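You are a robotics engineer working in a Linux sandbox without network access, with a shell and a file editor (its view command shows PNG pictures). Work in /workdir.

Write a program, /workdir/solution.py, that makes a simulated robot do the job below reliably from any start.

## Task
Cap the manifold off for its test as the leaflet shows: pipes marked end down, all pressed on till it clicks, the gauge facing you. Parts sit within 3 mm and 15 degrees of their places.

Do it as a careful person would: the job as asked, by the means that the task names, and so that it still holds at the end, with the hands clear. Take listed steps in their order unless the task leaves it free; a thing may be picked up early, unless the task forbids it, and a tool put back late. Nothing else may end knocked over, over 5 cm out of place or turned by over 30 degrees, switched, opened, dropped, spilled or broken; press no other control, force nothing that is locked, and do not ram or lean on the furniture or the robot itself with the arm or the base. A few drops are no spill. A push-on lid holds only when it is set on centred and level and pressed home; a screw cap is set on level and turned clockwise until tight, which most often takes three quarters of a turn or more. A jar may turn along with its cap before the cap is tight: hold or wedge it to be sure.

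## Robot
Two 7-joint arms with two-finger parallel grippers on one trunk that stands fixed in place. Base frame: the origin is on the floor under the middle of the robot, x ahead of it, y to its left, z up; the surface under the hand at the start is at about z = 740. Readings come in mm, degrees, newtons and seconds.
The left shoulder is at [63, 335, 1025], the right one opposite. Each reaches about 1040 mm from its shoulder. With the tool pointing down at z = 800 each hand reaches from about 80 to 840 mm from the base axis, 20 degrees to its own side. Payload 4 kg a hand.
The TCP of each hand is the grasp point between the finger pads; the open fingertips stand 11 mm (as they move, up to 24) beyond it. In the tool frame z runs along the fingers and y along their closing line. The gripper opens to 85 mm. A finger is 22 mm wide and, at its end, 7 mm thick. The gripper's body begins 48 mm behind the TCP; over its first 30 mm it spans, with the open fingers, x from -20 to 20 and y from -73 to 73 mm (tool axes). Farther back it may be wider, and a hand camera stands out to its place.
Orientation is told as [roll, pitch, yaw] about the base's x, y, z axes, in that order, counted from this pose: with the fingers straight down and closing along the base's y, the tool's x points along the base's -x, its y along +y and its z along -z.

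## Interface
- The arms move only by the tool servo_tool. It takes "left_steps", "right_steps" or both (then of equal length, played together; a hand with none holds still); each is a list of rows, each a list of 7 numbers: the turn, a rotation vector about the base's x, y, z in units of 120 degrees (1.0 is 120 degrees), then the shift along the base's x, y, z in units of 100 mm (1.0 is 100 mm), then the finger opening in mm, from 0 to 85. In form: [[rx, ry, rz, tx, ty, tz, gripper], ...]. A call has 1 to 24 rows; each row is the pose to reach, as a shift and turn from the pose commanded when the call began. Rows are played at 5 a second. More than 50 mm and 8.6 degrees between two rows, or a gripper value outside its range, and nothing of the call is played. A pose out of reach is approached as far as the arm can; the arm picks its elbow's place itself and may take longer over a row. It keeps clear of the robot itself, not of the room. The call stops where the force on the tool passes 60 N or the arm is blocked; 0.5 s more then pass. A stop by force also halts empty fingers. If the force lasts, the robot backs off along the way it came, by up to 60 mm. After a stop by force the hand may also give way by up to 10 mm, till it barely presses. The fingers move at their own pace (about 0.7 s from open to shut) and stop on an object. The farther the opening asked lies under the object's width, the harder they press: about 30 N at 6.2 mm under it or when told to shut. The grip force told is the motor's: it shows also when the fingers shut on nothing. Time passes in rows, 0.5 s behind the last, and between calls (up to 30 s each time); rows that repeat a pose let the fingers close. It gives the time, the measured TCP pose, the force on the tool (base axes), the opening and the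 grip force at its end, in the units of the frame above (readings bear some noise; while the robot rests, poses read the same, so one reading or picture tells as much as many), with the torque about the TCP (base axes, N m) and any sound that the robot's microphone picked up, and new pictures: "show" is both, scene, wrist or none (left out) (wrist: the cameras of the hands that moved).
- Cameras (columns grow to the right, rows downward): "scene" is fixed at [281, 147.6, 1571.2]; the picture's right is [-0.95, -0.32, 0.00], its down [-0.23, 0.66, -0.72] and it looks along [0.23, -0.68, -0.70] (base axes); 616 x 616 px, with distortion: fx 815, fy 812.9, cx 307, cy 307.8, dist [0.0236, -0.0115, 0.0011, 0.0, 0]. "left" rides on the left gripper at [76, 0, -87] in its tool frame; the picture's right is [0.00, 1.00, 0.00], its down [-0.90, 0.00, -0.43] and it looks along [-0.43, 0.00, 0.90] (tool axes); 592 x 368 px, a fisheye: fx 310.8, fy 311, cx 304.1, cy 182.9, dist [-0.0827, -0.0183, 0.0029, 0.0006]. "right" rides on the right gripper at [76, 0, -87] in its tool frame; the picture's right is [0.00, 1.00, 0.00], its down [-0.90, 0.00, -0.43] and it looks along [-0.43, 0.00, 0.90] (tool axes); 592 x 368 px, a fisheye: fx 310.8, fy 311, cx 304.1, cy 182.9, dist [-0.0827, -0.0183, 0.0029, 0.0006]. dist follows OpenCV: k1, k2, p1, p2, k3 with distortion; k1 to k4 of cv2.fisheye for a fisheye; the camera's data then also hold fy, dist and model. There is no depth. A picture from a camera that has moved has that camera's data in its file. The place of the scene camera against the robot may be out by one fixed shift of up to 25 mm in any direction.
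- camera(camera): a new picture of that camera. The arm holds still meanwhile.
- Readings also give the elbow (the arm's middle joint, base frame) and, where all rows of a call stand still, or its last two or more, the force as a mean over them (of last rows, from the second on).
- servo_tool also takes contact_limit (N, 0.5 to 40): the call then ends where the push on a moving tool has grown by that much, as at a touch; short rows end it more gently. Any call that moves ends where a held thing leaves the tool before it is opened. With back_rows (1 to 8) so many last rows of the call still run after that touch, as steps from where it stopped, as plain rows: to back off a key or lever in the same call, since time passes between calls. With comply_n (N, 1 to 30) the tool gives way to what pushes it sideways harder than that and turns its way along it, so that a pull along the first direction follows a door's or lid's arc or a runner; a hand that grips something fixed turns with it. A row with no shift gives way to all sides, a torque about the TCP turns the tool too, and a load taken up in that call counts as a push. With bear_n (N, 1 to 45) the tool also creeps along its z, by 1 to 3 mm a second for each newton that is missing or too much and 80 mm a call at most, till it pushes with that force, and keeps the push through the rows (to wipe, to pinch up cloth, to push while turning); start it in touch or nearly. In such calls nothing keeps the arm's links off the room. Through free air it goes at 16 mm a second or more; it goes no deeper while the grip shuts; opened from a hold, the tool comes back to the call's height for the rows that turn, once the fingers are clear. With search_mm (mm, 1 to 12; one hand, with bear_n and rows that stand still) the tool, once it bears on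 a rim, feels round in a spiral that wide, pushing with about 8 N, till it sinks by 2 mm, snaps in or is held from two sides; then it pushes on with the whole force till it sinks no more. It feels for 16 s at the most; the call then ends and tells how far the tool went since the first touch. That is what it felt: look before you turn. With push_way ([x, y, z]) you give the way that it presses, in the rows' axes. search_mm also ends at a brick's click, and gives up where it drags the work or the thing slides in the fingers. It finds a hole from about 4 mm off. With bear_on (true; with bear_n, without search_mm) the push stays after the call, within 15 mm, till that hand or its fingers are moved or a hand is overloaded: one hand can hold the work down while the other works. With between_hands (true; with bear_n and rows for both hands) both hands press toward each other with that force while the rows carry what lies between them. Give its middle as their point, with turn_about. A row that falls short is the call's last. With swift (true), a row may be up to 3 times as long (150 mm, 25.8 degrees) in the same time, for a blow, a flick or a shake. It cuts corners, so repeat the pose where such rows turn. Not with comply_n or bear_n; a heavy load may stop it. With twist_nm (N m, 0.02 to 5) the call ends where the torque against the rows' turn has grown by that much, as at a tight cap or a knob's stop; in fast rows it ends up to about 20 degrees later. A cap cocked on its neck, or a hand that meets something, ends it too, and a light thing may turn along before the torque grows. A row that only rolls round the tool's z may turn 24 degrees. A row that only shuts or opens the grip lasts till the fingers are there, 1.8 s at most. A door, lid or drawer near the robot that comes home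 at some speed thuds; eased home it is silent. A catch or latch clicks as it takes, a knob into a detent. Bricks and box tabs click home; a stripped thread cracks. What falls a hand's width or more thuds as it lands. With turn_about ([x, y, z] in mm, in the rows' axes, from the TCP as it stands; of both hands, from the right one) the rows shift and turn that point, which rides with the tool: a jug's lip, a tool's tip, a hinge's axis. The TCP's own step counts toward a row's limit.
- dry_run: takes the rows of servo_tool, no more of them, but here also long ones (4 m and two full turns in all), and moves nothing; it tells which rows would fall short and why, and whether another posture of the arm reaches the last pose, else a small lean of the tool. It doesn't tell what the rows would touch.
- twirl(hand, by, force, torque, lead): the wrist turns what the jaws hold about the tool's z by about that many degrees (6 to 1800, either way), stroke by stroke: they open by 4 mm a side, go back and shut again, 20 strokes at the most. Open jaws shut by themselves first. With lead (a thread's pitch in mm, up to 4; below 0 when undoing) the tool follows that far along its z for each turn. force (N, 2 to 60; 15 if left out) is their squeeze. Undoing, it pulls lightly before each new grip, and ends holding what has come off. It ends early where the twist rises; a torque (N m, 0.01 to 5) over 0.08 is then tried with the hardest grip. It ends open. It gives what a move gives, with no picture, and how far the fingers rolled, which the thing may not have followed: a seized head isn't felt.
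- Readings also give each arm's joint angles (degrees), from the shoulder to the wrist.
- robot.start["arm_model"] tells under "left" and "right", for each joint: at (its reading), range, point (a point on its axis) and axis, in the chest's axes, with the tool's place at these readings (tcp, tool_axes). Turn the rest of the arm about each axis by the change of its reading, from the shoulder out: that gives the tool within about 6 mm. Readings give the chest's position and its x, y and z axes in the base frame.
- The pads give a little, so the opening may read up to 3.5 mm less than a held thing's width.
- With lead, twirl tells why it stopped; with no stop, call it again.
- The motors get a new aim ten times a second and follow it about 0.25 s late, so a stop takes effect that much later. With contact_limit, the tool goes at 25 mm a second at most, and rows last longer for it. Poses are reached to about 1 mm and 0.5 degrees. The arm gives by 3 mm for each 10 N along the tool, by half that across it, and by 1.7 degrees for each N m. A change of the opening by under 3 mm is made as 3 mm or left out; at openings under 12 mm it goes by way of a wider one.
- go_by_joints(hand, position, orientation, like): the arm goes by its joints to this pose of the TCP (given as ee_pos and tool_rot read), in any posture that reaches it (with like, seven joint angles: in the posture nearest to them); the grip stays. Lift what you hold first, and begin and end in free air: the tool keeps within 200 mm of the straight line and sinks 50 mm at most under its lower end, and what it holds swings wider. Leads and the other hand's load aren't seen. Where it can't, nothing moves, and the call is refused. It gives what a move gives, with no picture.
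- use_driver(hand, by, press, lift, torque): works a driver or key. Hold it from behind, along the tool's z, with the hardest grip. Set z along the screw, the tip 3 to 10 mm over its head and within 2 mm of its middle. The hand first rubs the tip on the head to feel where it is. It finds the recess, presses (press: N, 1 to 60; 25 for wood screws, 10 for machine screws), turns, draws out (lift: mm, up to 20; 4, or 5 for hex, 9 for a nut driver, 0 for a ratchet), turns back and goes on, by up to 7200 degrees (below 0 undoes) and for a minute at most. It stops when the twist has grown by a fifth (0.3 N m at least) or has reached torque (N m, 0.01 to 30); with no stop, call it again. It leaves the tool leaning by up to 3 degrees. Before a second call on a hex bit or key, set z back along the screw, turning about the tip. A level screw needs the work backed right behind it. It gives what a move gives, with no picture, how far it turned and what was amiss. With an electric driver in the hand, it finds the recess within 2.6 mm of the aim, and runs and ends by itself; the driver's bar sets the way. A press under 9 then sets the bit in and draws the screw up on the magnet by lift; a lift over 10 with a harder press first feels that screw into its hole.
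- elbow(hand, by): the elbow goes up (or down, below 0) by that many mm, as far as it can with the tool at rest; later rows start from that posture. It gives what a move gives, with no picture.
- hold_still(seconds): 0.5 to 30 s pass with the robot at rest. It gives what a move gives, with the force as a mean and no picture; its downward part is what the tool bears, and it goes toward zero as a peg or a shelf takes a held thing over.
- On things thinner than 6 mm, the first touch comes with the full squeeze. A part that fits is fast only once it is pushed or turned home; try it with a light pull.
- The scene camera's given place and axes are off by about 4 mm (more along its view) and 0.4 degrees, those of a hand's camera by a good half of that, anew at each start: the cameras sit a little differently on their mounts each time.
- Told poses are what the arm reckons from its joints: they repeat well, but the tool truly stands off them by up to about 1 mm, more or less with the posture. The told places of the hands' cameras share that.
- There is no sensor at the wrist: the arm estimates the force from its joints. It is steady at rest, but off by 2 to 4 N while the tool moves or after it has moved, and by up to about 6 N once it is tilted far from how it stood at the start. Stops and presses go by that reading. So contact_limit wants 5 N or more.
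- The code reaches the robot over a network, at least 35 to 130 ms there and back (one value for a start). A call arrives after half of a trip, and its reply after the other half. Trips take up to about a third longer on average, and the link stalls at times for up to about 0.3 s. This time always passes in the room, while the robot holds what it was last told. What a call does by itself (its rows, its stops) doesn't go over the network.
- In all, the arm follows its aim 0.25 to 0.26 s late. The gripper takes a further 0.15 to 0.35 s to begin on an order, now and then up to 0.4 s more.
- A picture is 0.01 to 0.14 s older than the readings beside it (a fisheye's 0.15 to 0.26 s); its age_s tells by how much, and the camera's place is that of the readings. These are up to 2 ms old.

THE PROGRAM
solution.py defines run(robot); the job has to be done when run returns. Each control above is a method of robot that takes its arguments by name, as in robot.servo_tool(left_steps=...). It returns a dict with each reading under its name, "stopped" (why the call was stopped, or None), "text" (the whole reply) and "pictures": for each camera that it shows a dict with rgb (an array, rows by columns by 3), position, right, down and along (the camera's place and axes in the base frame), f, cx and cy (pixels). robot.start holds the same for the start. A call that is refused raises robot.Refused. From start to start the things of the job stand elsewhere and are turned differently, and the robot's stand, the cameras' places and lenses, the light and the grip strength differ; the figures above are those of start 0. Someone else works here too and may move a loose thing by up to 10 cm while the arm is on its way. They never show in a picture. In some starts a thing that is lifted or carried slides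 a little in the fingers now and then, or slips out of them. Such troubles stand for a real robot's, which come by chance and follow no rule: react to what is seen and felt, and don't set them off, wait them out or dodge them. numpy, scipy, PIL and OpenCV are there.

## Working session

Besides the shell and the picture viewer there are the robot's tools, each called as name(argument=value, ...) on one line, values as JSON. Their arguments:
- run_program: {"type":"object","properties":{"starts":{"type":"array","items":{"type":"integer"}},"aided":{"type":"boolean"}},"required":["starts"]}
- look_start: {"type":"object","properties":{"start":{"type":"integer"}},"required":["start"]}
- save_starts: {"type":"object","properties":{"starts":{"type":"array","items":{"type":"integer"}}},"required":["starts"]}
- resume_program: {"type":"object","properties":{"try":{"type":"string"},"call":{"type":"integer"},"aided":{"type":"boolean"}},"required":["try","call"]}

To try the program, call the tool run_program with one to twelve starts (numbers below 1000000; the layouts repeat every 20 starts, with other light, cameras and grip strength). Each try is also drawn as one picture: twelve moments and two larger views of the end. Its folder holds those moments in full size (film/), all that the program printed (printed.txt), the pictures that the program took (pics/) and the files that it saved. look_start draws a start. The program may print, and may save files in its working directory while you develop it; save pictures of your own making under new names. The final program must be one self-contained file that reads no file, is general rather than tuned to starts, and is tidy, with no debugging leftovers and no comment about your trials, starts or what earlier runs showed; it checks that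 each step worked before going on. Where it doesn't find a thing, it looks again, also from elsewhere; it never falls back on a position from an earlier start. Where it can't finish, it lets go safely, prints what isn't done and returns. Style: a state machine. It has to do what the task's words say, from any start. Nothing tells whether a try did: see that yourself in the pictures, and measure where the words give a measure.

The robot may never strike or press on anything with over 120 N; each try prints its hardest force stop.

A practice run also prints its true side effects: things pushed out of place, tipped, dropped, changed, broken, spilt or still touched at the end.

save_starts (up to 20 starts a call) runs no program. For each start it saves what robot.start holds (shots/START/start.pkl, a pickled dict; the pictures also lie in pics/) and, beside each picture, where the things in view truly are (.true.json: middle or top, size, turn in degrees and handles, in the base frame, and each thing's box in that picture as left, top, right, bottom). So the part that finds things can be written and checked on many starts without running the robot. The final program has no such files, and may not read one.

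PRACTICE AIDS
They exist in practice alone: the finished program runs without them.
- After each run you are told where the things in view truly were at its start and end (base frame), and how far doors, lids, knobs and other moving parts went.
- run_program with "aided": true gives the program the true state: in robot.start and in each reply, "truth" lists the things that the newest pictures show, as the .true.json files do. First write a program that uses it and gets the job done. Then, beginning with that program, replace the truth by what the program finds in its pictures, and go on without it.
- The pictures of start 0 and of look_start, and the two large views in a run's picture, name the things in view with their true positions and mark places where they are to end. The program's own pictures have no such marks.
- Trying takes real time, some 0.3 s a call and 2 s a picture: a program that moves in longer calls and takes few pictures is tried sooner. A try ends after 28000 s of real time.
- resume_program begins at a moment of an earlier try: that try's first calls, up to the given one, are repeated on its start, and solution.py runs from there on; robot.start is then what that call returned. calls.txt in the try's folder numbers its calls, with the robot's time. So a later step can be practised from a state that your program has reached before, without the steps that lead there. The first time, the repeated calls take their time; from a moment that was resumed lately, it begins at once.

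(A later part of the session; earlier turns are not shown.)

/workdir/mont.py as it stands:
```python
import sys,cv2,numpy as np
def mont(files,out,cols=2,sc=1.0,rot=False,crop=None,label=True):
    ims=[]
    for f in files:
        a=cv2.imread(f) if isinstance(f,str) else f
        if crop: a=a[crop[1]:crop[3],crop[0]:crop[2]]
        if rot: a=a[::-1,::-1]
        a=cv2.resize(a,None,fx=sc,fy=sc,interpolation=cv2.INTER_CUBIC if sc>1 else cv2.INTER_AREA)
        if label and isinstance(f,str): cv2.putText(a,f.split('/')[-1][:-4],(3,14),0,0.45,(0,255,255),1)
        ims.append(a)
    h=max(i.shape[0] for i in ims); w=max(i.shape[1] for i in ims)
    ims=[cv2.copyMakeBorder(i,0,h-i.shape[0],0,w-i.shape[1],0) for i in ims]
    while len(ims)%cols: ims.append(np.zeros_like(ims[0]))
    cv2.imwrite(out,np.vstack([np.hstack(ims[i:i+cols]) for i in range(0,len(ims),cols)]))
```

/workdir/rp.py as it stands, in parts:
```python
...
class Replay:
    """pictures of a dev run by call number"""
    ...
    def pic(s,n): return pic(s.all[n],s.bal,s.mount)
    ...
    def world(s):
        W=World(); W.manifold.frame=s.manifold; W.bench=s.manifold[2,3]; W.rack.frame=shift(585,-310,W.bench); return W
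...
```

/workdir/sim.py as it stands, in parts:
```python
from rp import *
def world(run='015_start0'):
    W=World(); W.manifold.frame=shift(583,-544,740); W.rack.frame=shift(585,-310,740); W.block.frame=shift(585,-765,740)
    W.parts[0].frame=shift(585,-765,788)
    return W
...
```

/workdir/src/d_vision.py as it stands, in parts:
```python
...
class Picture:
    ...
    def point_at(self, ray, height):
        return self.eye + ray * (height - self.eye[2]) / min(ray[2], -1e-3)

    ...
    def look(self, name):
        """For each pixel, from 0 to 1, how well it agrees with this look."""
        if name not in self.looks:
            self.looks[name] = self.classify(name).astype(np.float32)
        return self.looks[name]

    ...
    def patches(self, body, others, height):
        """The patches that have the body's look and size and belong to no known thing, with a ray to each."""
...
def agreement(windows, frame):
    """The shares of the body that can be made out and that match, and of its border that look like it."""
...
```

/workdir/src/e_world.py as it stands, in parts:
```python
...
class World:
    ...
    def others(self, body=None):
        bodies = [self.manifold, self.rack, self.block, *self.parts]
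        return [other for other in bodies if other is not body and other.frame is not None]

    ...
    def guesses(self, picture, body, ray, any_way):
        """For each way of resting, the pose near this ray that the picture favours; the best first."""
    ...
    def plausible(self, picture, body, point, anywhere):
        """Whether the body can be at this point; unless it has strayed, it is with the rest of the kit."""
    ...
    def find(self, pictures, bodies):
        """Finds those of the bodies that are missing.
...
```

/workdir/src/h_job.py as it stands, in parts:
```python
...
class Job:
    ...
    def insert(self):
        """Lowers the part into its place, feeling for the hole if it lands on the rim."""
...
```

```bash
cd /workdir; cat src/f_arm.py src/g_plan.py
```

```text
# ------------------------------------------------------------------------------------ arm

DOWN = turn(Y, 180)  # the tool with its fingers straight down
CAMERA = np.array([76, 0, -87])  # in the tool's frame
SHOULDER = np.array([60, -335, 1025])
UPPER_ARM, FOREARM, HAND = 421, 314, 310
REACH = 731  # from the shoulder to the wrist
BRISK, LADEN, CAREFUL, CREEP = 40, 28, 16, 4  # mm a row
PICTURE = dict(rest=3, show="wrist")  # ends a move with a picture, taken at rest


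class Slipped(Exception):
    """The part has left the fingers."""


class Blocked(Exception):
    """The arm has met something, or has not got where it was sent."""


def tool_pose(position, angles=(0, 0, 0)):
    return pose(position, Rotation.from_euler("xyz", angles, degrees=True).as_rotvec(degrees=True)) @ DOWN


def angles_of(tool):
    """The tool's lean, as a turn about x and y, and its yaw within the span that the wrist can turn through."""
    hand = tool @ DOWN
    axis = np.cross(Z, hand[:3, 2])
    swing = axis * lean(hand) / (length(axis) + 1e-12)
    return np.array([*swing[:2], (heading((pose(turn=-swing) @ hand)[:3, 0]) + 70) % 360 - 70])


def along(waypoints, pace):
    """Evenly spaced poses through the waypoints, from the first to the last."""
    values = np.array([(*point[:3, 3], *angles_of(point)) for point in waypoints])
    changes = np.diff(values, axis=0)
    turning = np.hypot(changes[:, 3], changes[:, 4]) + np.abs(changes[:, 5])
    passed = np.cumsum([0, *np.maximum(np.linalg.norm(changes[:, :3], axis=1) / pace, turning / 8) + 1e-6])
    marks = np.linspace(0, passed[-1], 1 + int(np.ceil(passed[-1])))
    rows = np.array([np.interp(marks, passed, each) for each in values.T]).T
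    return [pose(row[:3], (*row[3:5], 0)) @ turn(Z, row[5]) @ DOWN for row in rows]


def viewpoint(point, height, slant=8, yaw=0):
    """The tool's pose from which the camera, so high above a point, sees it at this slant."""
    yaw = max(yaw, heading(point - SHOULDER) - 5)
    tool = tool_pose((0, 0, 0), (0, 0, yaw))
    eye = point + apply(turn(Z, yaw), (-height * np.tan(np.radians(slant)), 0, height))
    return placed(tool, eye - apply(tool, CAMERA))


def within_reach(tool):
    """Whether the arm gets to this pose with its elbow up, and its wrist neither straight nor at an end."""
    wrist = apply(tool, (0, 0, -HAND)) - SHOULDER
    span, bearing = length(wrist), heading(wrist)
    if not 260 < span < REACH:
        return False
    droop = np.arccos((span ** 2 + FOREARM ** 2 - UPPER_ARM ** 2) / (2 * span * FOREARM)) - np.arcsin(wrist[2] / span)
    forearm = turn(Z, bearing) @ turn(Y, 90 + np.degrees(droop))
    swivel, bend, twist = Rotation.from_matrix((forearm.T @ tool)[:3, :3]).as_euler("ZYZ", degrees=True)
    yaw = angles_of(tool)[2] - bearing
    twist = yaw - (twist + yaw + 180) % 360 + 180
    least_bend, least_twist = (12, -20) if lean(tool @ DOWN) < 20 else (28, 8)
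    return abs(swivel) < 100 and least_bend < bend < 110 and least_twist < twist < 348


def drawn_in(tool):
    """The pose, moved level towards the shoulder as far as it takes to be in easy reach."""
    wrist = apply(tool, (0, 0, -HAND)) - SHOULDER
    excess = 1 - np.sqrt((REACH - 7) ** 2 - wrist[2] ** 2) / length(wrist[:2])
    return shift(*-max(excess, 0) * wrist[:2]) @ tool


class Arm:
    """The right arm: its measured pose (tool), the pose last asked of it (aim), and its moves."""

    def __init__(self, robot):
        self.robot = robot
        self.grip = 85  # the opening asked for
        self.clicks = 0  # catches heard to take, less those heard to let go
        self.read(robot.start)
        self.aim = self.tool

    def read(self, reply):
        self.reply = reply
        self.tool = tool_pose(reply["right_ee_pos"], reply["right_tool_rot"])
        self.opening = reply["right_gripper_width"]

    def row(self, goal):
        return [*turn_between(self.aim, goal) / 120, *(goal - self.aim)[:3, 3] / 100, self.grip]

    def servo(self, poses, **options):
        """Plays one call's rows, and tells whether a touch that was asked for ended them."""
        self.read(self.robot.servo_tool(right_steps=[self.row(each) for each in poses], **options))
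        goal, tool = poses[-1], self.tool
        position = np.where(np.abs(goal - tool)[:3, 3] < 1.6, goal[:3, 3], tool[:3, 3])
        self.aim = placed(goal if length(turn_between(goal, tool)) < 1.2 else tool, position)
        heard = " ".join(re.findall(r"heard: (.*)", self.reply["text"]))
        self.clicks += heard.count("snap") - heard.count("pop")
        stopped = self.reply["stopped"]
        if stopped and "left the tool" in stopped:
            raise Slipped()
        if stopped and not {"contact_limit", "bear_n"} & set(options):
            raise Blocked(stopped)
        if "out of reach" in self.reply["text"]:
            raise Blocked("out of reach")
        return bool(stopped)

    def follow(self, legs, pace=BRISK, rest=0, **options):
        """Goes along each leg, a list of waypoints, in turn, and rests at the end for so many rows."""
        poses = [self.aim]
        for leg in legs:
            poses += along([poses[-1], *leg], pace)[1:]
        poses = poses[1:] + poses[-1:] * rest
        while len(poses) > 22:
            if self.servo(poses[:19], **{key: options[key] for key in options if key != "show"}):
                return True
            poses = along([self.aim, poses[19]], 1.2 * pace)[1:] + poses[20:]
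        return self.servo(poses, **options)

    def move(self, goal, pace=BRISK, **options):
        return self.follow([[goal]], pace, **options)

    def touch(self, goal, force=8):
        """Creeps to the goal, and tells whether something was met on the way."""
        return self.move(goal, CREEP, contact_limit=force)

    def settle(self, goal):
        """Goes to the goal as exactly as the arm can."""
        for _ in range(2):
            if is_near(self.tool, goal, 1, 0.7):
                return
            self.move(goal, CAREFUL, rest=3)
        if not is_near(self.tool, goal, 2.5, 3):
            raise Blocked("the pose was not reached")

    def bear(self, force, rows, **options):
        self.servo([self.aim] * rows, bear_n=force, **options)

        self.grip = opening
        self.servo([self.aim] * 2)

    def can_follow(self, legs):
        poses = [self.aim]
        for leg in legs:
            way = along([poses[-1], *leg], BRISK)
            poses += [way[index] for index in np.unique(np.linspace(1, len(way) - 1, 24 // len(legs)).astype(int))]
        return "fall short" not in self.robot.dry_run(right_steps=[self.row(each) for each in poses[1:]])["text"]

    def make_room(self, goal):
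        """Draws the left hand aside if the right one is to come near it."""
        lack = goal[1, 3] + 180 - self.reply["left_ee_pos"][1]
        if lack > 0:
            steps = np.linspace(0, min(lack + 150, 500), 14)[1:]
            self.read(self.robot.servo_tool(left_steps=[[0, 0, 0, 0, step / 100, 0, 85] for step in steps]))


# ------------------------------------------------------------------------------- planning

@dataclass(frozen=True)
class Fitting:
    """How a kind of part is held and seated."""
    width: float  # between the fingers
    tips: float  # the height of the fingertips in the part's frame
    home: float  # the height of its middle in the manifold's frame, once it is on
    depth: float  # how far it goes in or on
    short: float  # how far short of home the fingers let it go
    clicks: int  # as it goes home


FITTINGS = {"handle": Fitting(14, -7, 71.5, 9.5, 1, 1), "pipe": Fitting(15, 0, 98.7, 22, 3, 1),
            "liner": Fitting(15, 3, 131, 21.8, 10, 0), "stop end": Fitting(26, -11, 133.5, 23.5, 3, 1),
            "gauge": Fitting(49, -6, 98, 21.5, 3, 1)}

# Where else a part can be held: the closing line, the width along it and the point between the pads.
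HOLDS = {"handle": [(Y, 14, (0, 0, 0)), (X, 41, (0, 0, 3)), (Z, 20, (0, 0, 0)), (Y, 6, (16, 0, 3)),
                    (X, 41, (0, 2, 0))],
         "pipe": [(X, 15, (0, 0, along)) for along in (0, 18, -18, 36, -36)],
         "liner": [(X, 11, (0, 0, -4)), (X, 15, (0, 0, 10)), (Z, 23, (0, 0, 0))],
         "stop end": [(X, 26, (0, 0, 0)), (Z, 29, (0, 0, 0))],
         "gauge": [(Y, 49, DIAL), (X, 24, DIAL), ((Y + Z) / 2 ** 0.5, 49, DIAL), ((Y - Z) / 2 ** 0.5, 49, DIAL),
                   (Y, 15, (0, 0, -24)), (X, 15, (0, 0, -24))]}


@dataclass
class Grasp:
    tool: np.ndarray
    frame: np.ndarray  # the part's, turned as its symmetry allows
    width: float
    opening: int  # on the way to and from the part

    @property
    def in_hand(self):
        return inverse(self.tool) @ self.frame

    def backed(self, by):
        return self.tool @ shift(z=-by)


def twins(part):
    """The frames that leave a part looking the same."""
    step = 15 if part.kind in ROUND else 180 if part.kind == "handle" else 360
    return [part.frame @ turn(Z, angle) for angle in range(0, 360, step)]


def hand_at(grasp):
    """Points on the hand at a grasp, both open and closed."""
    return apply(grasp.tool, np.vstack([hand_points(grasp.opening), hand_points(round(grasp.width))]))


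def room_for(world, part, grasp):
    """How near the open hand comes to other things on its way down to a grasp; below 0 if there is no way."""
    if not (within_reach(grasp.tool) and within_reach(grasp.backed(42))):
        return -1
    points = hand_at(grasp)
    between_pads = apply(grasp.tool, finger_pieces(0)[0])
    if (points[:, 2] - world.ground(points)).min() < 1 or world.clearances(between_pads, part).min() < -2:
        return -1
    room = np.inf
    for back, up in ((0, 0), (10, 0), (20, 0), (30, 0), (42, 0), (42, 25), (42, 50), (42, 80)):
        points = apply(shift(z=up) @ grasp.backed(back), hand_points(grasp.opening))
        room = min(room, world.clearances(points, part).min())
        if room < 0:
            break
    return room


def fits_round(part, grasp):
    """Whether the hand meets the part nowhere but where it is to hold it."""
    points = np.vstack([apply(grasp.backed(back), hand_points(round(grasp.width) + 2)) for back in (0, 3)])
    return part.distances(points, 1).min() > 0


def with_free_tips(world, part, grasps):
    """The grasps whose fingertips are in nothing: a quick first sifting."""
    tips = np.vstack([apply(grasp.tool, tip_points(grasp.opening)) for grasp in grasps])
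    free = (world.clearances(tips, part) > 0) & (tips[:, 2] > world.ground(tips))
    return [grasp for grasp, each in zip(grasps, free.reshape(len(grasps), -1)) if each.all()]


def fitting_grasps(world, part):
    """The clear grasps from straight above with which an upright part can be fitted."""
    fitting = FITTINGS[part.kind]
    hold = shift(z=fitting.tips + fingertip(fitting.width)) @ DOWN
    frames = sorted(twins(part), key=lambda frame: abs(angles_of(frame @ hold)[2])) if lean(part.frame) < 8 else []
    for spare, room in ((16, 3), (8, 2)):
        for frame in frames:
            grasp = Grasp(frame @ hold, frame, fitting.width, fitting.width + spare)
            if room_for(world, part, grasp) > room:
                yield grasp


def any_grasps(part):
    """Grasps of a part however it lies, the deep, the steep and the central ones first."""
    rated = {}
    for frame, (rank, (axis, width, point)), side in product(twins(part), enumerate(HOLDS[part.kind]), (1, -1)):
        closing, middle = side * frame[:3, :3] @ axis, apply(frame, point)
        key = (*closing.round(2), *middle.round())
        if abs(closing[2]) > 0.72 or key in rated:
            continue
        steep = tool_pose(middle, (np.degrees(np.arcsin(closing[2])), 0, heading(closing) - 90))
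        base = rank / 2 + 6 * abs(closing[2]) + abs(heading(closing) - 90) / 200
        rated[key] = [(base + abs(tilt) / 20 + 12 / depth + aside ** 2 / 16 + 12 / spare,
                       Grasp(steep @ turn(Y, tilt) @ shift(aside, 0, depth - fingertip(width)), frame, width, width + spare))
                      for tilt, depth, aside, spare in product(range(-60, 61, 15), (12, 8, 5, 2), (0, 4, -4, 8, -8), (12, 6))]
    return [grasp for _, grasp in sorted(chain(*rated.values()), key=lambda pair: pair[0])]


def free_spots(world, part):
    """Places on the bench in front of the manifold, the roomy and near ones first."""
    spots = apply(world.manifold.frame, list(product(range(-230, -90, 26), range(-240, 180, 30), [0])))
    detours = np.linalg.norm(spots - apply(world.manifold.frame, (-130, -30, 0)), axis=1)
    return spots[np.argsort(detours / 10 - world.clearances(spots + 15 * Z, part, 75))[:12]]


def awkwardness(frame):
    """How hard a lying part is to right: the hand leans best across the line from the shoulder."""
    outward = turn(Z, heading(frame[:3, 3] - SHOULDER))[:3, 0]
    return np.abs(outward @ frame[:3, :3]) @ (0, 1, 2)


def placements(world, part, grasp, rest, drop, spots):
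    """The clear ways to set a held part down on one of the spots, resting like this or at most so far above."""
    def holding(frame):
        return Grasp(frame @ inverse(grasp.in_hand), frame, grasp.width, grasp.opening)

    low = holding(placed(rest, -Z * part.bottom(placed(rest, 0))))
    lift = max(1.5 - hand_at(low)[:, 2].min(), 0) if lean(low.tool @ DOWN) < 65 else np.inf
    for spot in spots if lift <= drop else []:
        frames = [shift(*spot + lift * Z) @ turn(Z, angle) @ low.frame for angle in range(0, 360, 10)]
        for place in map(holding, sorted(frames, key=awkwardness)):
            if room_for(world, part, place) > 8:
                yield place


def rests_by_merit(part):
    """How to set a part down, and from how high at most. One that is upside down goes on its side first."""
    rests = [headings[0] for headings in rests_of(part.kind)]
    return [(rest, 3.5 if lean(rest) < 1 else 8) for rest in rests if lean(rest) < 135]


def righting_grasps(world, part):
    """The clear grasps after which a part can be set down in the open, those that right it first."""
    grasps, spots = with_free_tips(world, part, any_grasps(part)), free_spots(world, part)

    @lru_cache(maxsize=None)
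    def room(index):
        return room_for(world, part, grasps[index]) if fits_round(part, grasps[index]) else -1

    for (rest, drop), least in product(rests_by_merit(part), (4, 1.5)):
        for index, grasp in enumerate(grasps):
            leads_there = (rest @ inverse(grasp.in_hand))[2, 2] < -0.42
            if leads_there and room(index) > least and any(placements(world, part, grasp, rest, drop, spots[:4])):
                yield grasp
    for least in (3, 1.5, 0):
        yield from (grasp for index, grasp in enumerate(grasps) if room(index) > least)


def route(world, start, goal, points):
    """Legs that take the points (in the tool's frame) up, across as low as is safe, and down."""
    poses = along([start, goal], 15)
    for _ in range(2):  # rising shortens the reach, and drawing in changes what lies below
        heights = np.array([each[2, 3] for each in poses])
        heights += np.maximum(world.headroom([apply(each, points) for each in poses]), 0)
        for _ in range(len(poses) ** 2):  # pulled taut
            heights[1:-1] = np.maximum(heights[1:-1], (heights[:-2] + heights[2:]) / 2)
        poses = [drawn_in(placed(each, (*each[:2, 3], height))) for each, height in zip(poses, heights)]
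    return [poses[:1], poses[1:], [goal]]
```

```bash
cd /workdir; cat src/h_job.py; cat rp.py; cat devhook.py
```

```text
# ------------------------------------------------------------------------------------ job

@dataclass
class Step:
    """A part that is to go on, and where that is in the manifold's frame."""
    name: str
    place: tuple
    tries: int = 0


def leaflet_steps():
    """The leaflet's order. Each row is filled from its far end, so that nothing is carried past a pipe."""
    far_first = list(zip(OUTLET_COLOURS, SPINDLES, OUTLETS))[::-1]
    steps = [Step(f"{colour} handle", spindle) for colour, spindle, _ in far_first]
    steps += [Step(f"{colour} pipe", outlet) for colour, _, outlet in far_first]
    steps += [Step(name, outlet) for name in ("liner", "stop end") for _, _, outlet in far_first]
    return steps + [Step("gauge", PORT)]


# In the manifold's frame: the tool's poses for calibrating, and the points for surveying and searching.
CALIBRATION_VIEWS = [((60, 0, 150), (0, -22, 0)), ((82, -66, 150), (0, 0, 0)), ((82, 64, 150), (0, 0, 0)),
                     ((37, 0, 160), (0, 0, 0)), ((37, 0, 160), (0, 0, 90)), ((37, 0, 160), (0, 0, 180)),
                     ((-3, 0, 150), (0, -22, 180)), ((37, 0, 130), (0, 20, 180))]
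SURVEY_POINTS = [[(0, -200, 0), (-140, 0, 0), (20, 260, 0)], [(-140, 180, 0), (-140, -180, 0)]]
SEARCH_POINTS = list(product((-300, -150, 0, 130), range(-420, 561, 140), [0]))
HEAVY = ("stop end", "gauge")  # these can sink far in the fingers
MOST_TRIES, MOST_MISHAPS, MOST_STATES = 14, 30, 400


class Job:
    """The state machine. Each state is a method that returns the next one; None ends the job."""

    def __init__(self, robot):
        self.robot, self.arm, self.world = robot, Arm(robot), World()
        self.balance = colour_balance(robot.start["pictures"]["right"]["rgb"])
        self.mount = np.eye(4)
        self.steps = leaflet_steps()
        self.part = None  # the one being fitted
        self.last_known = None  # its position
        self.strayed = set()  # the parts that may lie any way up
        self.sightings = None  # the search for it, while one is under way
        self.misses = []  # the tool's poses in which the fingers did not get it
        self.views = []  # the close pictures of the part
        self.held = None  # the grasp, while the part is in the fingers
        self.clicks_due = 0
        self.surveyed = False
        self.mishaps = 0

    def run(self):
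        state = self.find_manifold
        for passed in count():
            if state not in (self.give_up, self.finish) and (passed > MOST_STATES or self.mishaps > MOST_MISHAPS):
                state = self.give_up
            try:
                state = state()
            except (Slipped, Blocked, self.robot.Refused) as trouble:
                self.mishaps += 1
                print(f"{state.__name__}: {trouble.__doc__ or 'Refused.'} {trouble}")
                state = {self.give_up: self.finish, self.finish: None}.get(state, self.back_off)
            if state is None:
                return

    # Helpers

    @property
    def fitting(self):
        return FITTINGS[self.part.kind]

    @property
    def home(self):
        """The frame of the part once it is on."""
        return self.world.manifold.frame @ shift(*self.steps[0].place[:2], self.fitting.home)

    def picture(self):
        arm = self.arm
        return Picture(arm.reply["pictures"]["right"], arm.tool, arm.opening, self.balance, self.mount)

    def outline(self):
        """Points on the hand and on what it holds, in the tool's frame."""
        if self.held:
            load = apply(self.held.in_hand, self.part.corners)
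            return np.vstack([hand_points(round(self.held.width))[::3], load, load + 8 * Z])
        return np.vstack([hand_points(round(opening))[::3] for opening in (self.arm.opening, self.arm.grip)])

    def way_to(self, goal):
        self.arm.make_room(goal)
        return route(self.world, self.arm.aim, goal, self.outline())

    def travel(self, goal, **options):
        self.arm.follow(self.way_to(goal), LADEN if self.held else BRISK, **options)

    def pictures_from(self, tools):
        """A picture from each pose that there is a way to, or from as near it as is safe and in reach."""
        for tool in tools:
            rise, = self.world.headroom([apply(drawn_in(tool), self.outline())])
            legs = self.way_to(drawn_in(shift(z=max(rise, 0)) @ tool))
            if self.arm.can_follow(legs):
                self.arm.follow(legs, **PICTURE)
                yield self.picture()

    def look_about(self):
        """The poses in which the part seems to lie: where it was last, from there outward, from other sides."""
        world, part = self.world, self.part
        yield placed(self.home, self.last_known)
        points = sorted(apply(world.manifold.frame, SEARCH_POINTS), key=lambda point: length(point - self.last_known))
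        for number, yaw, least in ((6, 0, GOOD), (3, 180, 0.4), (len(points), 0, 0.4), (16, 90, POOR)):
            for picture in self.pictures_from(viewpoint(point, 280, 12, yaw) for point in points[:number]):
                for _ in range(3):
                    frame = world.seek(picture, part, True, least)
                    if frame is None:
                        break
                    yield frame

    def first_reachable(self, grasps):
        """The first of these grasps that is unlike those that failed and that the arm can get to."""
        fresh = (grasp for grasp in grasps if not any(is_near(grasp.tool, miss, 8, 25) for miss in self.misses))
        for grasp in islice(fresh, 40):
            if self.arm.can_follow([*self.way_to(grasp.backed(42)), [grasp.tool]]):
                return grasp
        return None

    def close_on(self, grasp):
        """Takes the part from just before this grasp, and tells whether it is in the fingers."""
        arm = self.arm
        arm.settle(grasp.backed(self.standoff(grasp)))
        if not arm.touch(grasp.tool):
            arm.set_grip(0)
            if abs(arm.opening - grasp.width) < 3.5:
                x, _, z = apply(inverse(arm.tool), grasp.frame[:3, 3])
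                in_hand = placed(grasp.in_hand, (x, grasp.in_hand[1, 3], z))
                self.held = Grasp(arm.tool, arm.tool @ in_hand, grasp.width, grasp.opening)
                self.part.frame, self.misses = None, []
                return True
            arm.set_grip(grasp.opening)
        arm.move(grasp.backed(42), CAREFUL)
        self.misses.append(grasp.tool)
        if sum(is_near(miss, grasp.tool, 30, 180) for miss in self.misses) > 3:
            self.world.decoys.append((str(self.part), self.part.position))
        self.strayed.add(self.part)
        return False

    def standoff(self, grasp):
        """How far back from a grasp the fingertips are just clear of the part."""
        return fingertip(grasp.opening) - apply(grasp.in_hand, self.part.corners)[:, 2].min() + 6

    def let_go(self):
        """Opens the fingers and draws them off the part."""
        held, self.held = self.held, None
        self.part.frame = self.arm.tool @ held.in_hand
        self.last_known = self.part.position
        self.arm.set_grip(held.width + 12)
        self.arm.move(self.arm.aim @ shift(z=-self.standoff(held) - 8), CAREFUL)

    def liner_is_in(self):
        """A liner adds so little to its pipe's height that its flange has to be seen: it has no colour."""
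        picture = self.picture()
        ring = [(-6 * np.cos(angle), 6 * np.sin(angle), self.part.high[2]) for angle in np.linspace(-1.5, 1.5, 13)]
        columns, rows = picture.project(apply(self.home, ring)).round().astype(int).T
        colours = picture.rgb[rows, columns]
        return np.median(colours.min(1) / (colours.max(1) + 1)) > 0.65

    def is_in_place(self):
        """Whether the part stands in or on its place, the right way round."""
        home = shift(z=self.fitting.depth / 2) @ self.home
        near = any(is_near(frame, home, self.fitting.depth / 2 + 2, 12) for frame in twins(self.part))
        return near and apart(self.part.frame, home) < 3.5

    # States

    def find_manifold(self):
        manifold = self.world.manifold
        manifold.frame = self.world.seek(self.picture(), manifold) if self.arm.reply["pictures"] else None
        for x, y in product((480, 600, 360), (-500, -700, -300)):
            if manifold.frame is not None:
                return self.calibrate
            self.arm.move(tool_pose((x, y, BENCH + 290)), **PICTURE)
            manifold.frame = self.world.seek(self.picture(), manifold)
        return self.give_up if manifold.frame is None else self.calibrate

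    def calibrate(self):
        """Measures the manifold and the camera's mount together."""
        manifold = self.world.manifold
        self.mount = np.eye(4)
        pictures = list(self.pictures_from(manifold.frame @ tool_pose(*view) for view in CALIBRATION_VIEWS))
        found = calibrate(pictures, manifold.frame)
        if found is None:
            self.world.decoys.append((str(manifold), manifold.position))
            raise Blocked("the manifold's sockets were not made out")
        self.mount, manifold.frame = found
        self.world.bench = manifold.position[2]
        return self.survey

    def survey(self):
        world, pictures = self.world, []
        for points in SURVEY_POINTS:
            if any(part.frame is None for part in world.parts):
                pictures += self.pictures_from(viewpoint(point, 270) for point in apply(world.manifold.frame, points))
                world.find(pictures, [world.rack])
                world.find(pictures, world.parts)
        self.surveyed = True
        return self.choose

    def choose(self):
        if not self.steps:
            return self.finish
        step, world = self.steps[0], self.world
        step.tries += 1
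        self.sightings = None
        if step.tries > MOST_TRIES:
            return self.give_up
        if self.part is None:
            def distance(part):
                return np.inf if part.frame is None else length(part.position - world.manifold.position)

            self.part = min((part for part in world.loose() if str(part) == step.name), key=distance)
            self.last_known = world.manifold.position
            self.clicks_due = self.arm.clicks + self.fitting.clicks
        return self.search if self.part.frame is None else self.locate

    def search(self):
        """Goes on with the search for a part that is not where it was."""
        self.strayed.add(self.part)
        self.arm.grip = 85
        self.sightings = self.sightings or self.look_about()
        self.part.frame = next(self.sightings, None)
        if self.part.frame is not None:
            return self.locate
        self.world.decoys.clear()
        self.steps[0].tries += MOST_TRIES // 2
        return self.choose

    def locate(self):
        """Takes a close look at the part, from several sides if it may have fallen."""
        world, part, any_way = self.world, self.part, self.part in self.strayed
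        self.last_known = part.position
        self.arm.grip = 85 if any_way else self.fitting.width + 16
        above = viewpoint(part.position, 170)
        sides = [viewpoint(part.position, 170, 35, yaw) for yaw in (0, 90, 180, -50)] if any_way else []
        self.views = list(islice(self.pictures_from([above, *filter(within_reach, sides)]), 4))
        frame = world.examine(self.views, part, any_way) if self.views else None
        if any_way and (frame is None or world.is_decoy(part, frame[:3, 3])):
            world.decoys.append((str(part), self.last_known))
            return self.search
        if frame is None:
            part.frame = world.seek(self.views[0], part, any_way=True) if self.views else None
            self.strayed.add(part)
            return self.choose
        part.frame = frame
        if length((part.position - self.last_known)[:2]) > 45:
            return self.choose
        if any_way and part.kind == "pipe" and marked_end(self.views, frame) > 0:
            frame = frame @ turn(X, 180)
        world.forget_moved(self.views[0])
        world.find(self.views[:1], world.loose())
        part.frame = frame
        return self.press if self.is_in_place() else self.grasp

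    def grasp(self):
        """Takes an upright part as it has to be held for fitting, after a last look."""
        world, part, arm = self.world, self.part, self.arm
        grasp = self.first_reachable(fitting_grasps(world, part))
        if grasp is None:
            return self.right
        arm.grip = grasp.opening
        self.travel(grasp.backed(self.standoff(grasp) + 6), **PICTURE)
        picture = self.picture()
        frame, _ = world.fit([self.views[0], picture], part, grasp.frame, ON_BENCH[:2 if part.kind in ROUND else 3])
        found = world.agreement([picture], part, frame)
        if found.seen > 0.5 and found.match < POOR or length((frame - grasp.frame)[:3, 3]) > 3:
            return self.choose
        if part.kind == "pipe" and marked_end([picture], frame) > 0:
            part.frame = frame @ turn(X, 180)
            return self.right
        grasp = Grasp(frame @ inverse(grasp.in_hand), frame, grasp.width, grasp.opening)
        return self.carry if self.close_on(grasp) else self.choose

    def right(self):
        """Takes a part that has fallen over or is hemmed in, to set it down in the open."""
        grasp = self.first_reachable(righting_grasps(self.world, self.part))
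        self.strayed.add(self.part)
        if grasp is None:
            self.steps[0].tries += 3
            return self.choose
        self.arm.grip = grasp.opening
        self.travel(grasp.backed(max(self.standoff(grasp), 42)))
        if not self.close_on(grasp):
            return self.choose
        self.arm.move(self.held.backed(12), CAREFUL)
        return self.put_down

    def put_down(self):
        """Sets the part down in the open: upright if it can be, else on its side, else as it is held."""
        world, part, arm = self.world, self.part, self.arm
        spots = free_spots(world, part)
        ways = (placements(world, part, self.held, *rest, spots) for rest in [*rests_by_merit(part), (self.held.frame, 25)])
        place = self.first_reachable(place for places in ways for place in islice(places, 10))
        place = place or self.held
        self.travel(shift(z=12) @ place.tool, rest=2)
        arm.touch(shift(z=-1.5) @ place.tool, 6)
        self.let_go()
        self.strayed.add(part)
        return self.choose

    def carry(self):
        """Brings the part over its place, and looks how a heavy one sits in the fingers."""
        arm, part, held = self.arm, self.part, self.held
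        above, ending = (20, PICTURE) if part.kind in HEAVY else (12, dict(rest=2))
        self.travel(shift(z=self.fitting.depth + above) @ self.home @ inverse(held.in_hand), **ending)
        if abs(arm.opening - held.width) > 3.5:
            raise Slipped()
        if part.kind in HEAVY:
            frame = arm.tool @ held.in_hand
            window = Window(self.picture(), part, frame, self.world.others(), margin=16)
            frame, _ = refine([window], frame, [(*arm.tool[:3, 2], 0, 0, 0)], step=4)
            if agreement([window], frame).quality > POOR:
                self.held = Grasp(arm.tool, frame, held.width, held.opening)
        return self.insert

    def insert(self):
        """Lowers the part into its place, feeling for the hole if it lands on the rim."""
        arm, fitting = self.arm, self.fitting
        home = self.home @ inverse(self.held.in_hand)

        def sunk():
            return fitting.depth - (arm.tool - home)[2, 3]

        for spiral in (4, 7):
            arm.settle(placed(home, (*home[:2, 3], arm.tool[2, 3])))
            arm.touch(shift(z=fitting.short) @ home, 9)
            if sunk() < 5:
                arm.bear(9, 5, search_mm=spiral)
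            if 5 <= sunk() < fitting.depth + 4 and apart(arm.tool, home) < 8:
                self.let_go()
                return self.press
            arm.move(shift(z=sunk() + 8) @ arm.aim, CAREFUL)
        return self.put_down

    def press(self):
        """Presses the part home with the closed fingertips, till it clicks and stands at its height."""
        arm, part, depth = self.arm, self.part, self.fitting.depth
        home = self.home @ shift(z=part.high[2] + fingertip(0)) @ DOWN
        arm.set_grip(0)
        if apart(arm.tool, home) > 10 or part in self.strayed:
            self.travel(shift(z=depth + 15) @ home)
        for force in (36, 41, 45):
            arm.settle(placed(home, (*home[:2, 3], arm.aim[2, 3])))
            entered = arm.touch(shift(z=-9) @ home) and -4 < (arm.tool - home)[2, 3] < depth - 3
            if entered:
                arm.bear(force, 7)
            top = arm.tool[2, 3]
            arm.move(shift(z=50) @ arm.aim, CAREFUL, **(PICTURE if part.kind == "liner" else {}))
            if not entered or part.kind == "liner" and not self.liner_is_in():
                break
            if abs(top - home[2, 3]) < 2.8 and (arm.clicks >= self.clicks_due or force == 45):
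                return self.tick_off
        self.strayed.add(part)
        return self.choose

    def tick_off(self):
        if self.arm.clicks < self.clicks_due:
            print(f"The {self.part} stands at its height, but no click was heard.")
        self.part.frame = self.home
        self.world.seated.append(self.part)
        self.steps.pop(0)
        self.part = None
        return self.choose

    def back_off(self):
        """After a slip or a stop: draws the hand away. A part lost over its place may have dropped into it."""
        arm = self.arm
        if self.part:
            self.strayed.add(self.part)
        lost = self.held and abs(arm.opening - self.held.width) > 3.5
        if lost:
            self.held, self.last_known = None, np.append(arm.tool[:2, 3], self.world.bench + 30)
        for goal in (drawn_in(arm.aim @ shift(z=-25)), drawn_in(shift(z=25) @ arm.aim)):
            if arm.can_follow([[goal]]):
                arm.move(goal, CAREFUL)
                break
        if not self.surveyed:
            return self.find_manifold
        if lost and apart(arm.tool, self.home) < 30:
            return self.press
        return self.put_down if self.held else self.choose

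    def give_up(self):
        print("Not done:", ", ".join(step.name for step in self.steps))
        if self.held:
            self.put_down()
        return self.finish

    def finish(self):
        self.arm.grip = 85
        self.travel(drawn_in(tool_pose((*self.arm.aim[:2, 3], self.world.bench + 300))))
        if not self.steps:
            print("The manifold is capped off.")


def run(robot):
    Job(robot).run()
from vt import *
import re
class Replay:
    """pictures of a dev run by call number"""
    def __init__(s,run):
        s.all=[r for r in pickle.load(open(f'/workdir/runs/{run}/replies.pkl','rb')) if not isinstance(r,str)]
        s.log=open(f'/workdir/runs/{run}/log.txt').read().split('\n')
        s.bal=colour_balance(s.all[0]['pictures']['right']['rgb'])
        l=[x for x in s.log if x.startswith('  manifold')][-1]; v=[float(x) for x in re.findall(r'-?\d+\.\d+',l)]
        s.manifold=pose(v[:3],Z*v[3]); s.mount=pose(v[4:7],v[7:10])
        s.shots=[]; st=None
        for x in s.log:
            m=re.match(r'([A-Z_]+) (.*)',x)
            if m: st=m.groups()
            m=re.match(r'\s+(\d+) \d+ show=wrist',x)
            if m: s.shots.append((int(m.group(1)),*st))
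    def pic(s,n): return pic(s.all[n],s.bal,s.mount)
    def tool(s,n): return toolpose(s.all[n])
    def world(s):
        W=World(); W.manifold.frame=s.manifold; W.bench=s.manifold[2,3]; W.rack.frame=shift(585,-310,W.bench); return W
def body(name):
    for k in FITTINGS:
        if name.endswith(k): return Body(k,name[:-len(k)].strip() or None)
def case(run,n,_c={}):
    """world, part and close pictures of the locate that began after call n (the first at or after n)"""
    if run not in _c: _c.clear(); _c[run]=(Replay(run),pickle.load(open(f'/workdir/runs/{run}/worlds.pkl','rb')))
    R,Ws=_c[run]; keys=sorted(Ws); k=[x for x in keys if x>=n][0]; nxt=([x for x in keys if x>k]+[1e9])[0]
    bodies,i=Ws[k]; W=R.world()
    for b,(_,_,f) in zip([W.manifold,W.rack,W.block,*W.parts],bodies): b.frame=None if f is None else f.copy()
    ns=[m for m,s,p in R.shots if s=='LOCATE' and k<m<=nxt][:4]
    tr=[t for m in ns for t in R.all[m].get('truth') or [] if 'centre' in t and W.parts[i].kind in t['name'] and (W.parts[i].colour or '') in t['name']]
    return W,W.parts[i],[R.pic(m) for m in ns],list({tuple(t['centre']):(t['centre'],t['yaw'],t['tilt']) for t in tr}.values())
def crops(W,part,P,frame,margin=22,size=230,gains=False):
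    out=[]
    for p in P:
        w=W.window(p,part,frame,0.3,margin); out.append(cv2.resize(showwin(w,frame),(size,size)))
    return np.hstack(out+[np.zeros((size,size,3),np.uint8)]*(4-len(out)))


# ===== development hooks (not part of the final program)
import pickle as _pickle, time as _time, traceback as _tb
def plog(*a):
    with open('log.txt', 'a') as f: print(*a, file=f)
_KNOWN = ('time_s','left_','right_ee','right_tool','right_ft','right_mean','right_wrist','right_grip','right_joint','right_elbow','right joints','chest','left joints','stopped in')
_T0, _LIMIT, _CALLS = _time.time(), 3600, 2200
class _Spy:
    def __init__(s, robot): s.r = robot; s.start = robot.start; s.Refused = robot.Refused; s.n = 0; s.worlds = {}; s.all = [robot.start]; s.truth = robot.start.get('truth')
    def __getattr__(s, name):
        def call(**kw):
            if _time.time() - _T0 > _LIMIT or s.n > _CALLS: raise KeyboardInterrupt('guard')
            try: r = getattr(s.r, name)(**kw)
            except s.r.Refused as e:
                plog('   REFUSED', name, e); s.all.append(str(e)); raise
            s.n += 1; s.all.append({k: v for k, v in r.items() if k != 'arm_model'})
            rows = kw.get('right_steps') or kw.get('left_steps') or []
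            opt = ' '.join(f'{k}={v}' for k, v in kw.items() if 'steps' not in k)
            if name == 'dry_run':
                if 'fall short' in r['text']: plog('   ', s.n, 'dry', r['text'][:150])
                return r
            if r.get('truth') is not None: s.truth = r['truth']
            extra = [l for l in r['text'].split('\n') if not l.startswith(_KNOWN)]
            plog('   ', s.n, len(rows), opt, r['right_ee_pos'], r['right_tool_rot'], 'F', np.round(r['right_ft_force']).tolist(), 'w', r['right_gripper_width'], 't', r['time_s'], (r['stopped'] or '')[:70], ' | '.join(extra)[:200])
            return r
        return call
def _r(v, n=1): return np.round(np.asarray(v, float), n).tolist()
def _wrap(name):
    f = getattr(Job, name)
    def g(self):
        t = _time.process_time()
        plog(name.upper(), self.part or '')
        if name == 'locate' and self.part in self.strayed: self.robot.worlds[self.robot.n] = ([(b.kind, b.colour, None if b.frame is None else b.frame.copy()) for b in [self.world.manifold, self.world.rack, self.world.block, *self.world.parts]], self.world.parts.index(self.part))
        out = f(self)
        part = self.part
        if name == 'calibrate': plog('  manifold', _r(self.world.manifold.position, 2), _r(heading(self.world.manifold.frame[:3, 0]), 2), 'mount', _r(self.mount[:3, 3]), _r(turn_between(np.eye(4), self.mount), 2))
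        if name == 'survey': plog('  ', [(str(b), None if b.frame is None else _r(b.position, 0)) for b in self.world.parts])
        if name in ('locate', 'press', 'give_up') and part is not None and part in self.strayed:
            tr = [(x['centre'], x.get('yaw'), x.get('tilt')) for x in self.robot.truth or [] if 'centre' in x and part.kind in x['name'] and (part.colour or '') in x['name']]
            kn = [o.position for o in self.world.others(part) if o.kind == part.kind]
            plog('  TRUTH', [t for t in tr if not any(length(t[0] - k) < 6 for k in kn)])
        if name in ('locate', 'search') and part.frame is not None: plog('  at', _r(part.position), 'lean', _r(lean(part.frame)), 'hd', _r(heading(part.frame[:3, 0])), '->', out.__name__)
        if name in ('grasp', 'carry', 'right') and self.held:
            plog('  in hand', _r(self.held.in_hand[:3, 3]))
            tr = [apply(inverse(self.arm.tool), x.get('centre') or x.get('middle')) for x in self.robot.truth or [] if part.kind in x['name']]
            if tr: plog('  true   ', _r(min(tr, key=length)))
        if name == 'press': plog('  done' if out == self.tick_off else '  not done', self.arm.clicks, self.clicks_due)
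        if _time.process_time() - t > 2: plog('  cpu', _r(_time.process_time() - t))
        return out
    g.__name__ = name
    setattr(Job, name, g)
for _n in 'find_manifold calibrate survey search locate grasp right put_down carry insert press back_off give_up finish'.split(): _wrap(_n)
_agreement = World.agreement
def _agr(self, pictures, body, frame):
    a = _agreement(self, pictures, body, frame)
    import sys
    caller = sys._getframe(1).f_code.co_name
    if caller in ('grasp', 'check', 'examine'): plog('  agree', caller, _r([a.seen, a.match, a.spill], 2), _r(frame[:3, 3]))
    return a
World.agreement = _agr
def run(robot):
    spy = _Spy(robot)
    try: Job(spy).run()
    except BaseException: plog(_tb.format_exc()); print(_tb.format_exc()[-600:])
    _pickle.dump(spy.all, open('replies.pkl', 'wb')); _pickle.dump(spy.worlds, open('worlds.pkl', 'wb'))
```

```bash
cd /workdir; cat vt.py; cat > /tmp/y1.py <<'E'
import sys; sys.path.insert(0,'/workdir')
from rp import *
from reg import layout
rows=[]
for run in ('015_start0','017_start26'):
    R=Replay(run); W=R.world(); W.rack.frame=None
    P=[R.pic(n) for n,s,p in R.shots if s=='SURVEY']
    W.find(P[:3],[W.rack])
    b=[p for p in W.parts if str(p)=='yellow pipe'][0]
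    for i,p in enumerate(P):
        for patch,ray in p.patches(b,W.others(b),W.bench+10):
            f=W.guesses(p,b,ray,False)[0]
            print(run,i,patch.sum(),p.point_at(ray,750).round(),f[:3,3].round(),W.plausible(p,b,f[:3,3],False), W.agreement([p],b,f))
    rows.append(np.hstack([np.clip(P[2].rgb,0,255).astype(np.uint8), np.repeat((P[2].look('yellow')*255).astype(np.uint8)[...,None],3,2)]))
cv2.imwrite('/workdir/v/y1.png',np.vstack(rows)[...,::-1])
E
python3 /tmp/y1.py
```

```text
import glob,pickle,sys,time
exec(''.join(open(f).read() for f in sorted(glob.glob('/workdir/src/[a-y]_*.py'))))
from mont import mont
R0=np.diag([-1.,1,-1])
def toolpose(r):
    T=np.eye(4); T[:3,:3]=Rotation.from_euler('xyz',r['right_tool_rot'],degrees=True).as_matrix()@R0; T[:3,3]=r['right_ee_pos']; return T
def views(s,run='011'): return pickle.load(open(f'/workdir/runs/{run}_start{s}/views.pkl','rb'))
def pic(r,bal,mount=np.eye(4)): return Picture(r['pictures']['right'],toolpose(r),r['right_gripper_width'],bal,mount)
def overlay(p,bodies,sc=2,col=(255,0,255),usable=False):
    a=np.clip(p.rgb,0,255).astype(np.uint8)[:,:,::-1].copy()
    if usable: a[p.usable==0]=a[p.usable==0]//2+np.array([0,60,0],np.uint8)
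    a=cv2.resize(a,None,fx=sc,fy=sc,interpolation=cv2.INTER_CUBIC)
    for b in bodies:
        for s in b.solids:
            c=apply(b.frame,s.corners)
            if s.axis is None:
                for i in range(8):
                    for j in range(i):
                        if bin(i^j).count('1')==1:
                            uv=(p.project(np.linspace(c[i],c[j],12))+.5)*sc-.5
                            cv2.polylines(a,[(uv*16).astype(np.int32)],False,col,1,cv2.LINE_AA,4)
            else:
                uv=(p.project(c)+.5)*sc-.5
                cv2.polylines(a,[cv2.convexHull((uv*16).astype(np.int32))],True,col,1,cv2.LINE_AA,4)
    return a
def showwin(w,frame,sc=1):
    a=np.clip(w.sample(w.picture.rgb),0,255).astype(np.uint8)[:,:,::-1].copy()
    c=w.draw(frame); e=(c!=np.roll(c,1,0))|(c!=np.roll(c,1,1))
    a=a.copy(); a[w.visible<.5]//=2; a[e]=(255,0,255)
    return cv2.resize(a,None,fx=sc,fy=sc,interpolation=cv2.INTER_NEAREST)
import json
CAMT=np.eye(4); CAMT[:3,:3]=Rotation.from_matrix(np.array([[0,1,0],[-.902,0,-.431],[-.431,0,.902]]).T).as_matrix(); CAMT[:3,3]=(76,0,-87)
def filepic(path,opening=85,bal=None,mount=np.eye(4)):
    d=json.load(open(path+'.json')); d['rgb']=cv2.imread(path+'.png')[:,:,::-1].copy()
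    if bal is None: bal=colour_balance(cv2.imread(path.rsplit('/',1)[0]+'/000_right.png')[:,:,::-1])
    C=np.eye(4); C[:3,:3]=np.array([d['right'],d['down'],d['along']]).T; C[:3,3]=d['position']
    p=Picture(d,C@inverse(CAMT),opening,bal,mount); p.tool=C@inverse(CAMT); return p
015_start0 0 97 [ 461. -531.  750.] [ 473. -603.  783.] False Agreement(seen=np.float64(0.03296925566343042), match=np.float64(0.0), spill=np.float64(0.029145344166632874))
015_start0 0 271 [ 510. -573.  750.] [ 488. -654.  783.] False Agreement(seen=np.float64(0.07882277538868673), match=np.float64(0.0), spill=np.float64(0.0019390413864145914))
015_start0 0 230 [ 508. -511.  750.] [ 439. -495.  783.] False Agreement(seen=np.float64(0.0349924492368305), match=np.float64(0.003077809005252897), spill=np.float64(0.013593205848367521))
015_start0 0 296 [ 830. -741.  750.] [ 764. -739.  783.] False Agreement(seen=np.float64(1.0), match=np.float64(0.23086465410371887), spill=np.float64(0.10737846757723316))
015_start0 0 123 [ 844. -617.  750.] [ 771. -632.  783.] False Agreement(seen=np.float64(0.03383872197786606), match=np.float64(0.0878572533404417), spill=np.float64(0.18201602812205872))
015_start0 1 598 [ 436. -473.  750.] [ 465. -423.  783.] False Agreement(seen=np.float64(1.0), match=np.float64(0.48714009590973845), spill=np.float64(0.07830586661146756))
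015_start0 1 648 [ 451. -534.  750.] [ 495. -511.  783.] False Agreement(seen=np.float64(1.0), match=np.float64(0.5883017666624912), spill=np.float64(0.12122914565595255))
015_start0 1 711 [ 478. -395.  750.] [ 460. -431.  783.] False Agreement(seen=np.float64(1.0), match=np.float64(0.5096467573766398), spill=np.float64(0.029020560084110223))
015_start0 1 872 [ 513. -568.  750.] [ 486. -561.  783.] False Agreement(seen=np.float64(1.0), match=np.float64(0.6584888429570018), spill=np.float64(0.11381728799214694))
015_start0 1 825 [ 511. -506.  750.] [ 485. -515.  783.] False Agreement(seen=np.float64(1.0), match=np.float64(0.6467666258226733), spill=np.float64(0.06703994438412914))
015_start0 2 520 [ 507. -511.  750.] [ 514. -502.  783.] False Agreement(seen=np.float64(0.7686098865108337), match=np.float64(0.7546341209428812), spill=np.float64(0.45705920868080707))
015_start0 2 274 [ 511. -565.  750.] [ 515. -503.  783.] False Agreement(seen=np.float64(0.7784229390021207), match=np.float64(0.7523012704431742), spill=np.float64(0.4496925410713645))
015_start0 2 822 [659.  66. 750.] [643.  -5. 783.] False Agreement(seen=np.float64(1.0), match=np.float64(0.5356541543887468), spill=np.float64(0.39188474083914976))
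015_start0 2 1252 [ 685. -285.  750.] [ 661. -285.  789.] True Agreement(seen=np.float64(1.0), match=np.float64(0.965705811764968), spill=np.float64(0.06335086057563898))
015_start0 3 811 [ 435. -476.  750.] [ 427. -450.  783.] False Agreement(seen=np.float64(1.0), match=np.float64(0.6567699588530245), spill=np.float64(0.06885409802830197))
015_start0 3 639 [ 450. -535.  750.] [ 490. -520.  783.] False Agreement(seen=np.float64(1.0), match=np.float64(0.5055098528719587), spill=np.float64(0.42044873176449854))
015_start0 3 807 [ 479. -400.  750.] [ 461. -391.  783.] False Agreement(seen=np.float64(1.0), match=np.float64(0.7156695229425122), spill=np.float64(0.060686328343733845))
015_start0 3 799 [ 510. -509.  750.] [ 498. -494.  783.] False Agreement(seen=np.float64(1.0), match=np.float64(0.6146074427640374), spill=np.float64(0.28261706492825767))
015_start0 3 626 [ 511. -570.  750.] [ 500. -494.  783.] False Agreement(seen=np.float64(1.0), match=np.float64(0.6118833111145526), spill=np.float64(0.28393225972372776))
015_start0 3 164 [ 517. -280.  750.] [ 531. -242.  783.] False Agreement(seen=np.float64(1.0), match=np.float64(0.8910120506701048), spill=np.float64(0.7387823528223045))
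015_start0 3 1191 [ 712. -260.  750.] [ 660. -285.  789.] False Agreement(seen=np.float64(1.0), match=np.float64(0.9570564921418129), spill=np.float64(0.0925047507194577))
017_start26 0 276 [ 522. -533.  750.] [ 575. -562.  789.] False Agreement(seen=np.float64(0.011182902584493042), match=np.float64(0.0010151808460553487), spill=np.float64(0.0021710429927368304))
017_start26 0 690 [ 761. -808.  750.] [ 767. -852.  783.] False Agreement(seen=np.float64(0.02914176998125426), match=np.float64(0.5670342850317137), spill=np.float64(0.10423365354216528))
017_start26 0 172 [ 762. -717.  750.] [ 745. -687.  783.] False Agreement(seen=np.float64(1.0), match=np.float64(0.27827898389205896), spill=np.float64(0.14872192215669214))
017_start26 0 568 [ 780. -681.  750.] [ 741. -640.  783.] False Agreement(seen=np.float64(0.25355123973858873), match=np.float64(0.0016974278246717244), spill=np.float64(0.08585395819246705))
017_start26 0 121 [ 784. -639.  750.] [ 775. -625.  783.] False Agreement(seen=np.float64(0.009016379068462402), match=np.float64(0.04946861723384469), spill=np.float64(0.11857673840208079))
017_start26 1 646 [ 436. -564.  750.] [ 432. -562.  783.] False Agreement(seen=np.float64(1.0), match=np.float64(0.7173905222039474), spill=np.float64(0.08086723054477714))
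017_start26 1 853 [ 436. -503.  750.] [ 451. -463.  783.] False Agreement(seen=np.float64(1.0), match=np.float64(0.5571748115647007), spill=np.float64(0.0963897618429692))
017_start26 1 527 [ 426. -391.  750.] [ 453. -457.  783.] False Agreement(seen=np.float64(1.0), match=np.float64(0.5063710692614791), spill=np.float64(0.15303746996026513))
017_start26 1 851 [ 461. -447.  750.] [ 448. -472.  783.] False Agreement(seen=np.float64(1.0), match=np.float64(0.59416321345738), spill=np.float64(0.0457592224806882))
017_start26 1 915 [ 526. -528.  750.] [ 496. -531.  783.] False Agreement(seen=np.float64(1.0), match=np.float64(0.6438335818541961), spill=np.float64(0.11406135194852503))
017_start26 2 504 [ 521. -532.  750.] [ 520. -521.  783.] False Agreement(seen=np.float64(0.6119565005528464), match=np.float64(0.7086965877161836), spill=np.float64(0.3476652034543891))
017_start26 2 917 [660.  65. 750.] [646.  -2. 783.] False Agreement(seen=np.float64(1.0), match=np.float64(0.6096576336393088), spill=np.float64(0.436254608497191))
017_start26 2 1301 [ 686. -285.  750.] [ 662. -285.  789.] True Agreement(seen=np.float64(1.0), match=np.float64(0.9642620502185084), spill=np.float64(0.056883260540030824))
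017_start26 3 817 [ 426. -393.  750.] [ 452. -439.  783.] False Agreement(seen=np.float64(1.0), match=np.float64(0.6595910519969707), spill=np.float64(0.18728128773469277))
017_start26 3 821 [ 435. -508.  750.] [ 431. -510.  783.] False Agreement(seen=np.float64(1.0), match=np.float64(0.7003117310957859), spill=np.float64(0.41226069194788095))
017_start26 3 582 [ 436. -564.  750.] [ 430. -508.  783.] False Agreement(seen=np.float64(1.0), match=np.float64(0.7066187388797796), spill=np.float64(0.40881589260035256))
017_start26 3 893 [ 461. -453.  750.] [ 502. -498.  783.] False Agreement(seen=np.float64(1.0), match=np.float64(0.6181484708648161), spill=np.float64(0.2710035350599507))
017_start26 3 182 [ 518. -280.  750.] [ 527. -241.  783.] False Agreement(seen=np.float64(1.0), match=np.float64(0.8841338320717292), spill=np.float64(0.7373172814346299))
017_start26 3 790 [ 525. -531.  750.] [ 498. -495.  783.] False Agreement(seen=np.float64(1.0), match=np.float64(0.6274046851250661), spill=np.float64(0.24031782560033638))
017_start26 3 1369 [ 711. -256.  750.] [ 663. -284.  789.] False Agreement(seen=np.float64(1.0), match=np.float64(0.9614739200633534), spill=np.float64(0.09849489626237008))
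017_start26 4 540 [ 436. -562.  750.] [ 427. -554.  783.] False Agreement(seen=np.float64(1.0), match=np.float64(0.5921359661928157), spill=np.float64(0.1733319100389342))
017_start26 4 518 [ 435. -500.  750.] [ 428. -555.  783.] False Agreement(seen=np.float64(1.0), match=np.float64(0.6092588449889867), spill=np.float64(0.18755836967885187))
017_start26 4 292 [ 426. -384.  750.] [ 425. -391.  783.] False Agreement(seen=np.float64(0.43688670086126147), match=np.float64(0.8381034001419149), spill=np.float64(0.37645563696086715))
017_start26 4 426 [ 460. -443.  750.] [ 443. -511.  783.] False Agreement(seen=np.float64(1.0), match=np.float64(0.580536198531582), spill=np.float64(0.3046805350272147))
017_start26 4 590 [ 525. -522.  750.] [ 498. -570.  783.] False Agreement(seen=np.float64(1.0), match=np.float64(0.4659480177848444), spill=np.float64(0.06179685022361619))
017_start26 4 88 [ 791. -721.  750.] [ 821. -683.  783.] False Agreement(seen=np.float64(0.4033369173834767), match=np.float64(0.4316961422928194), spill=np.float64(0.35649015250892474))
```

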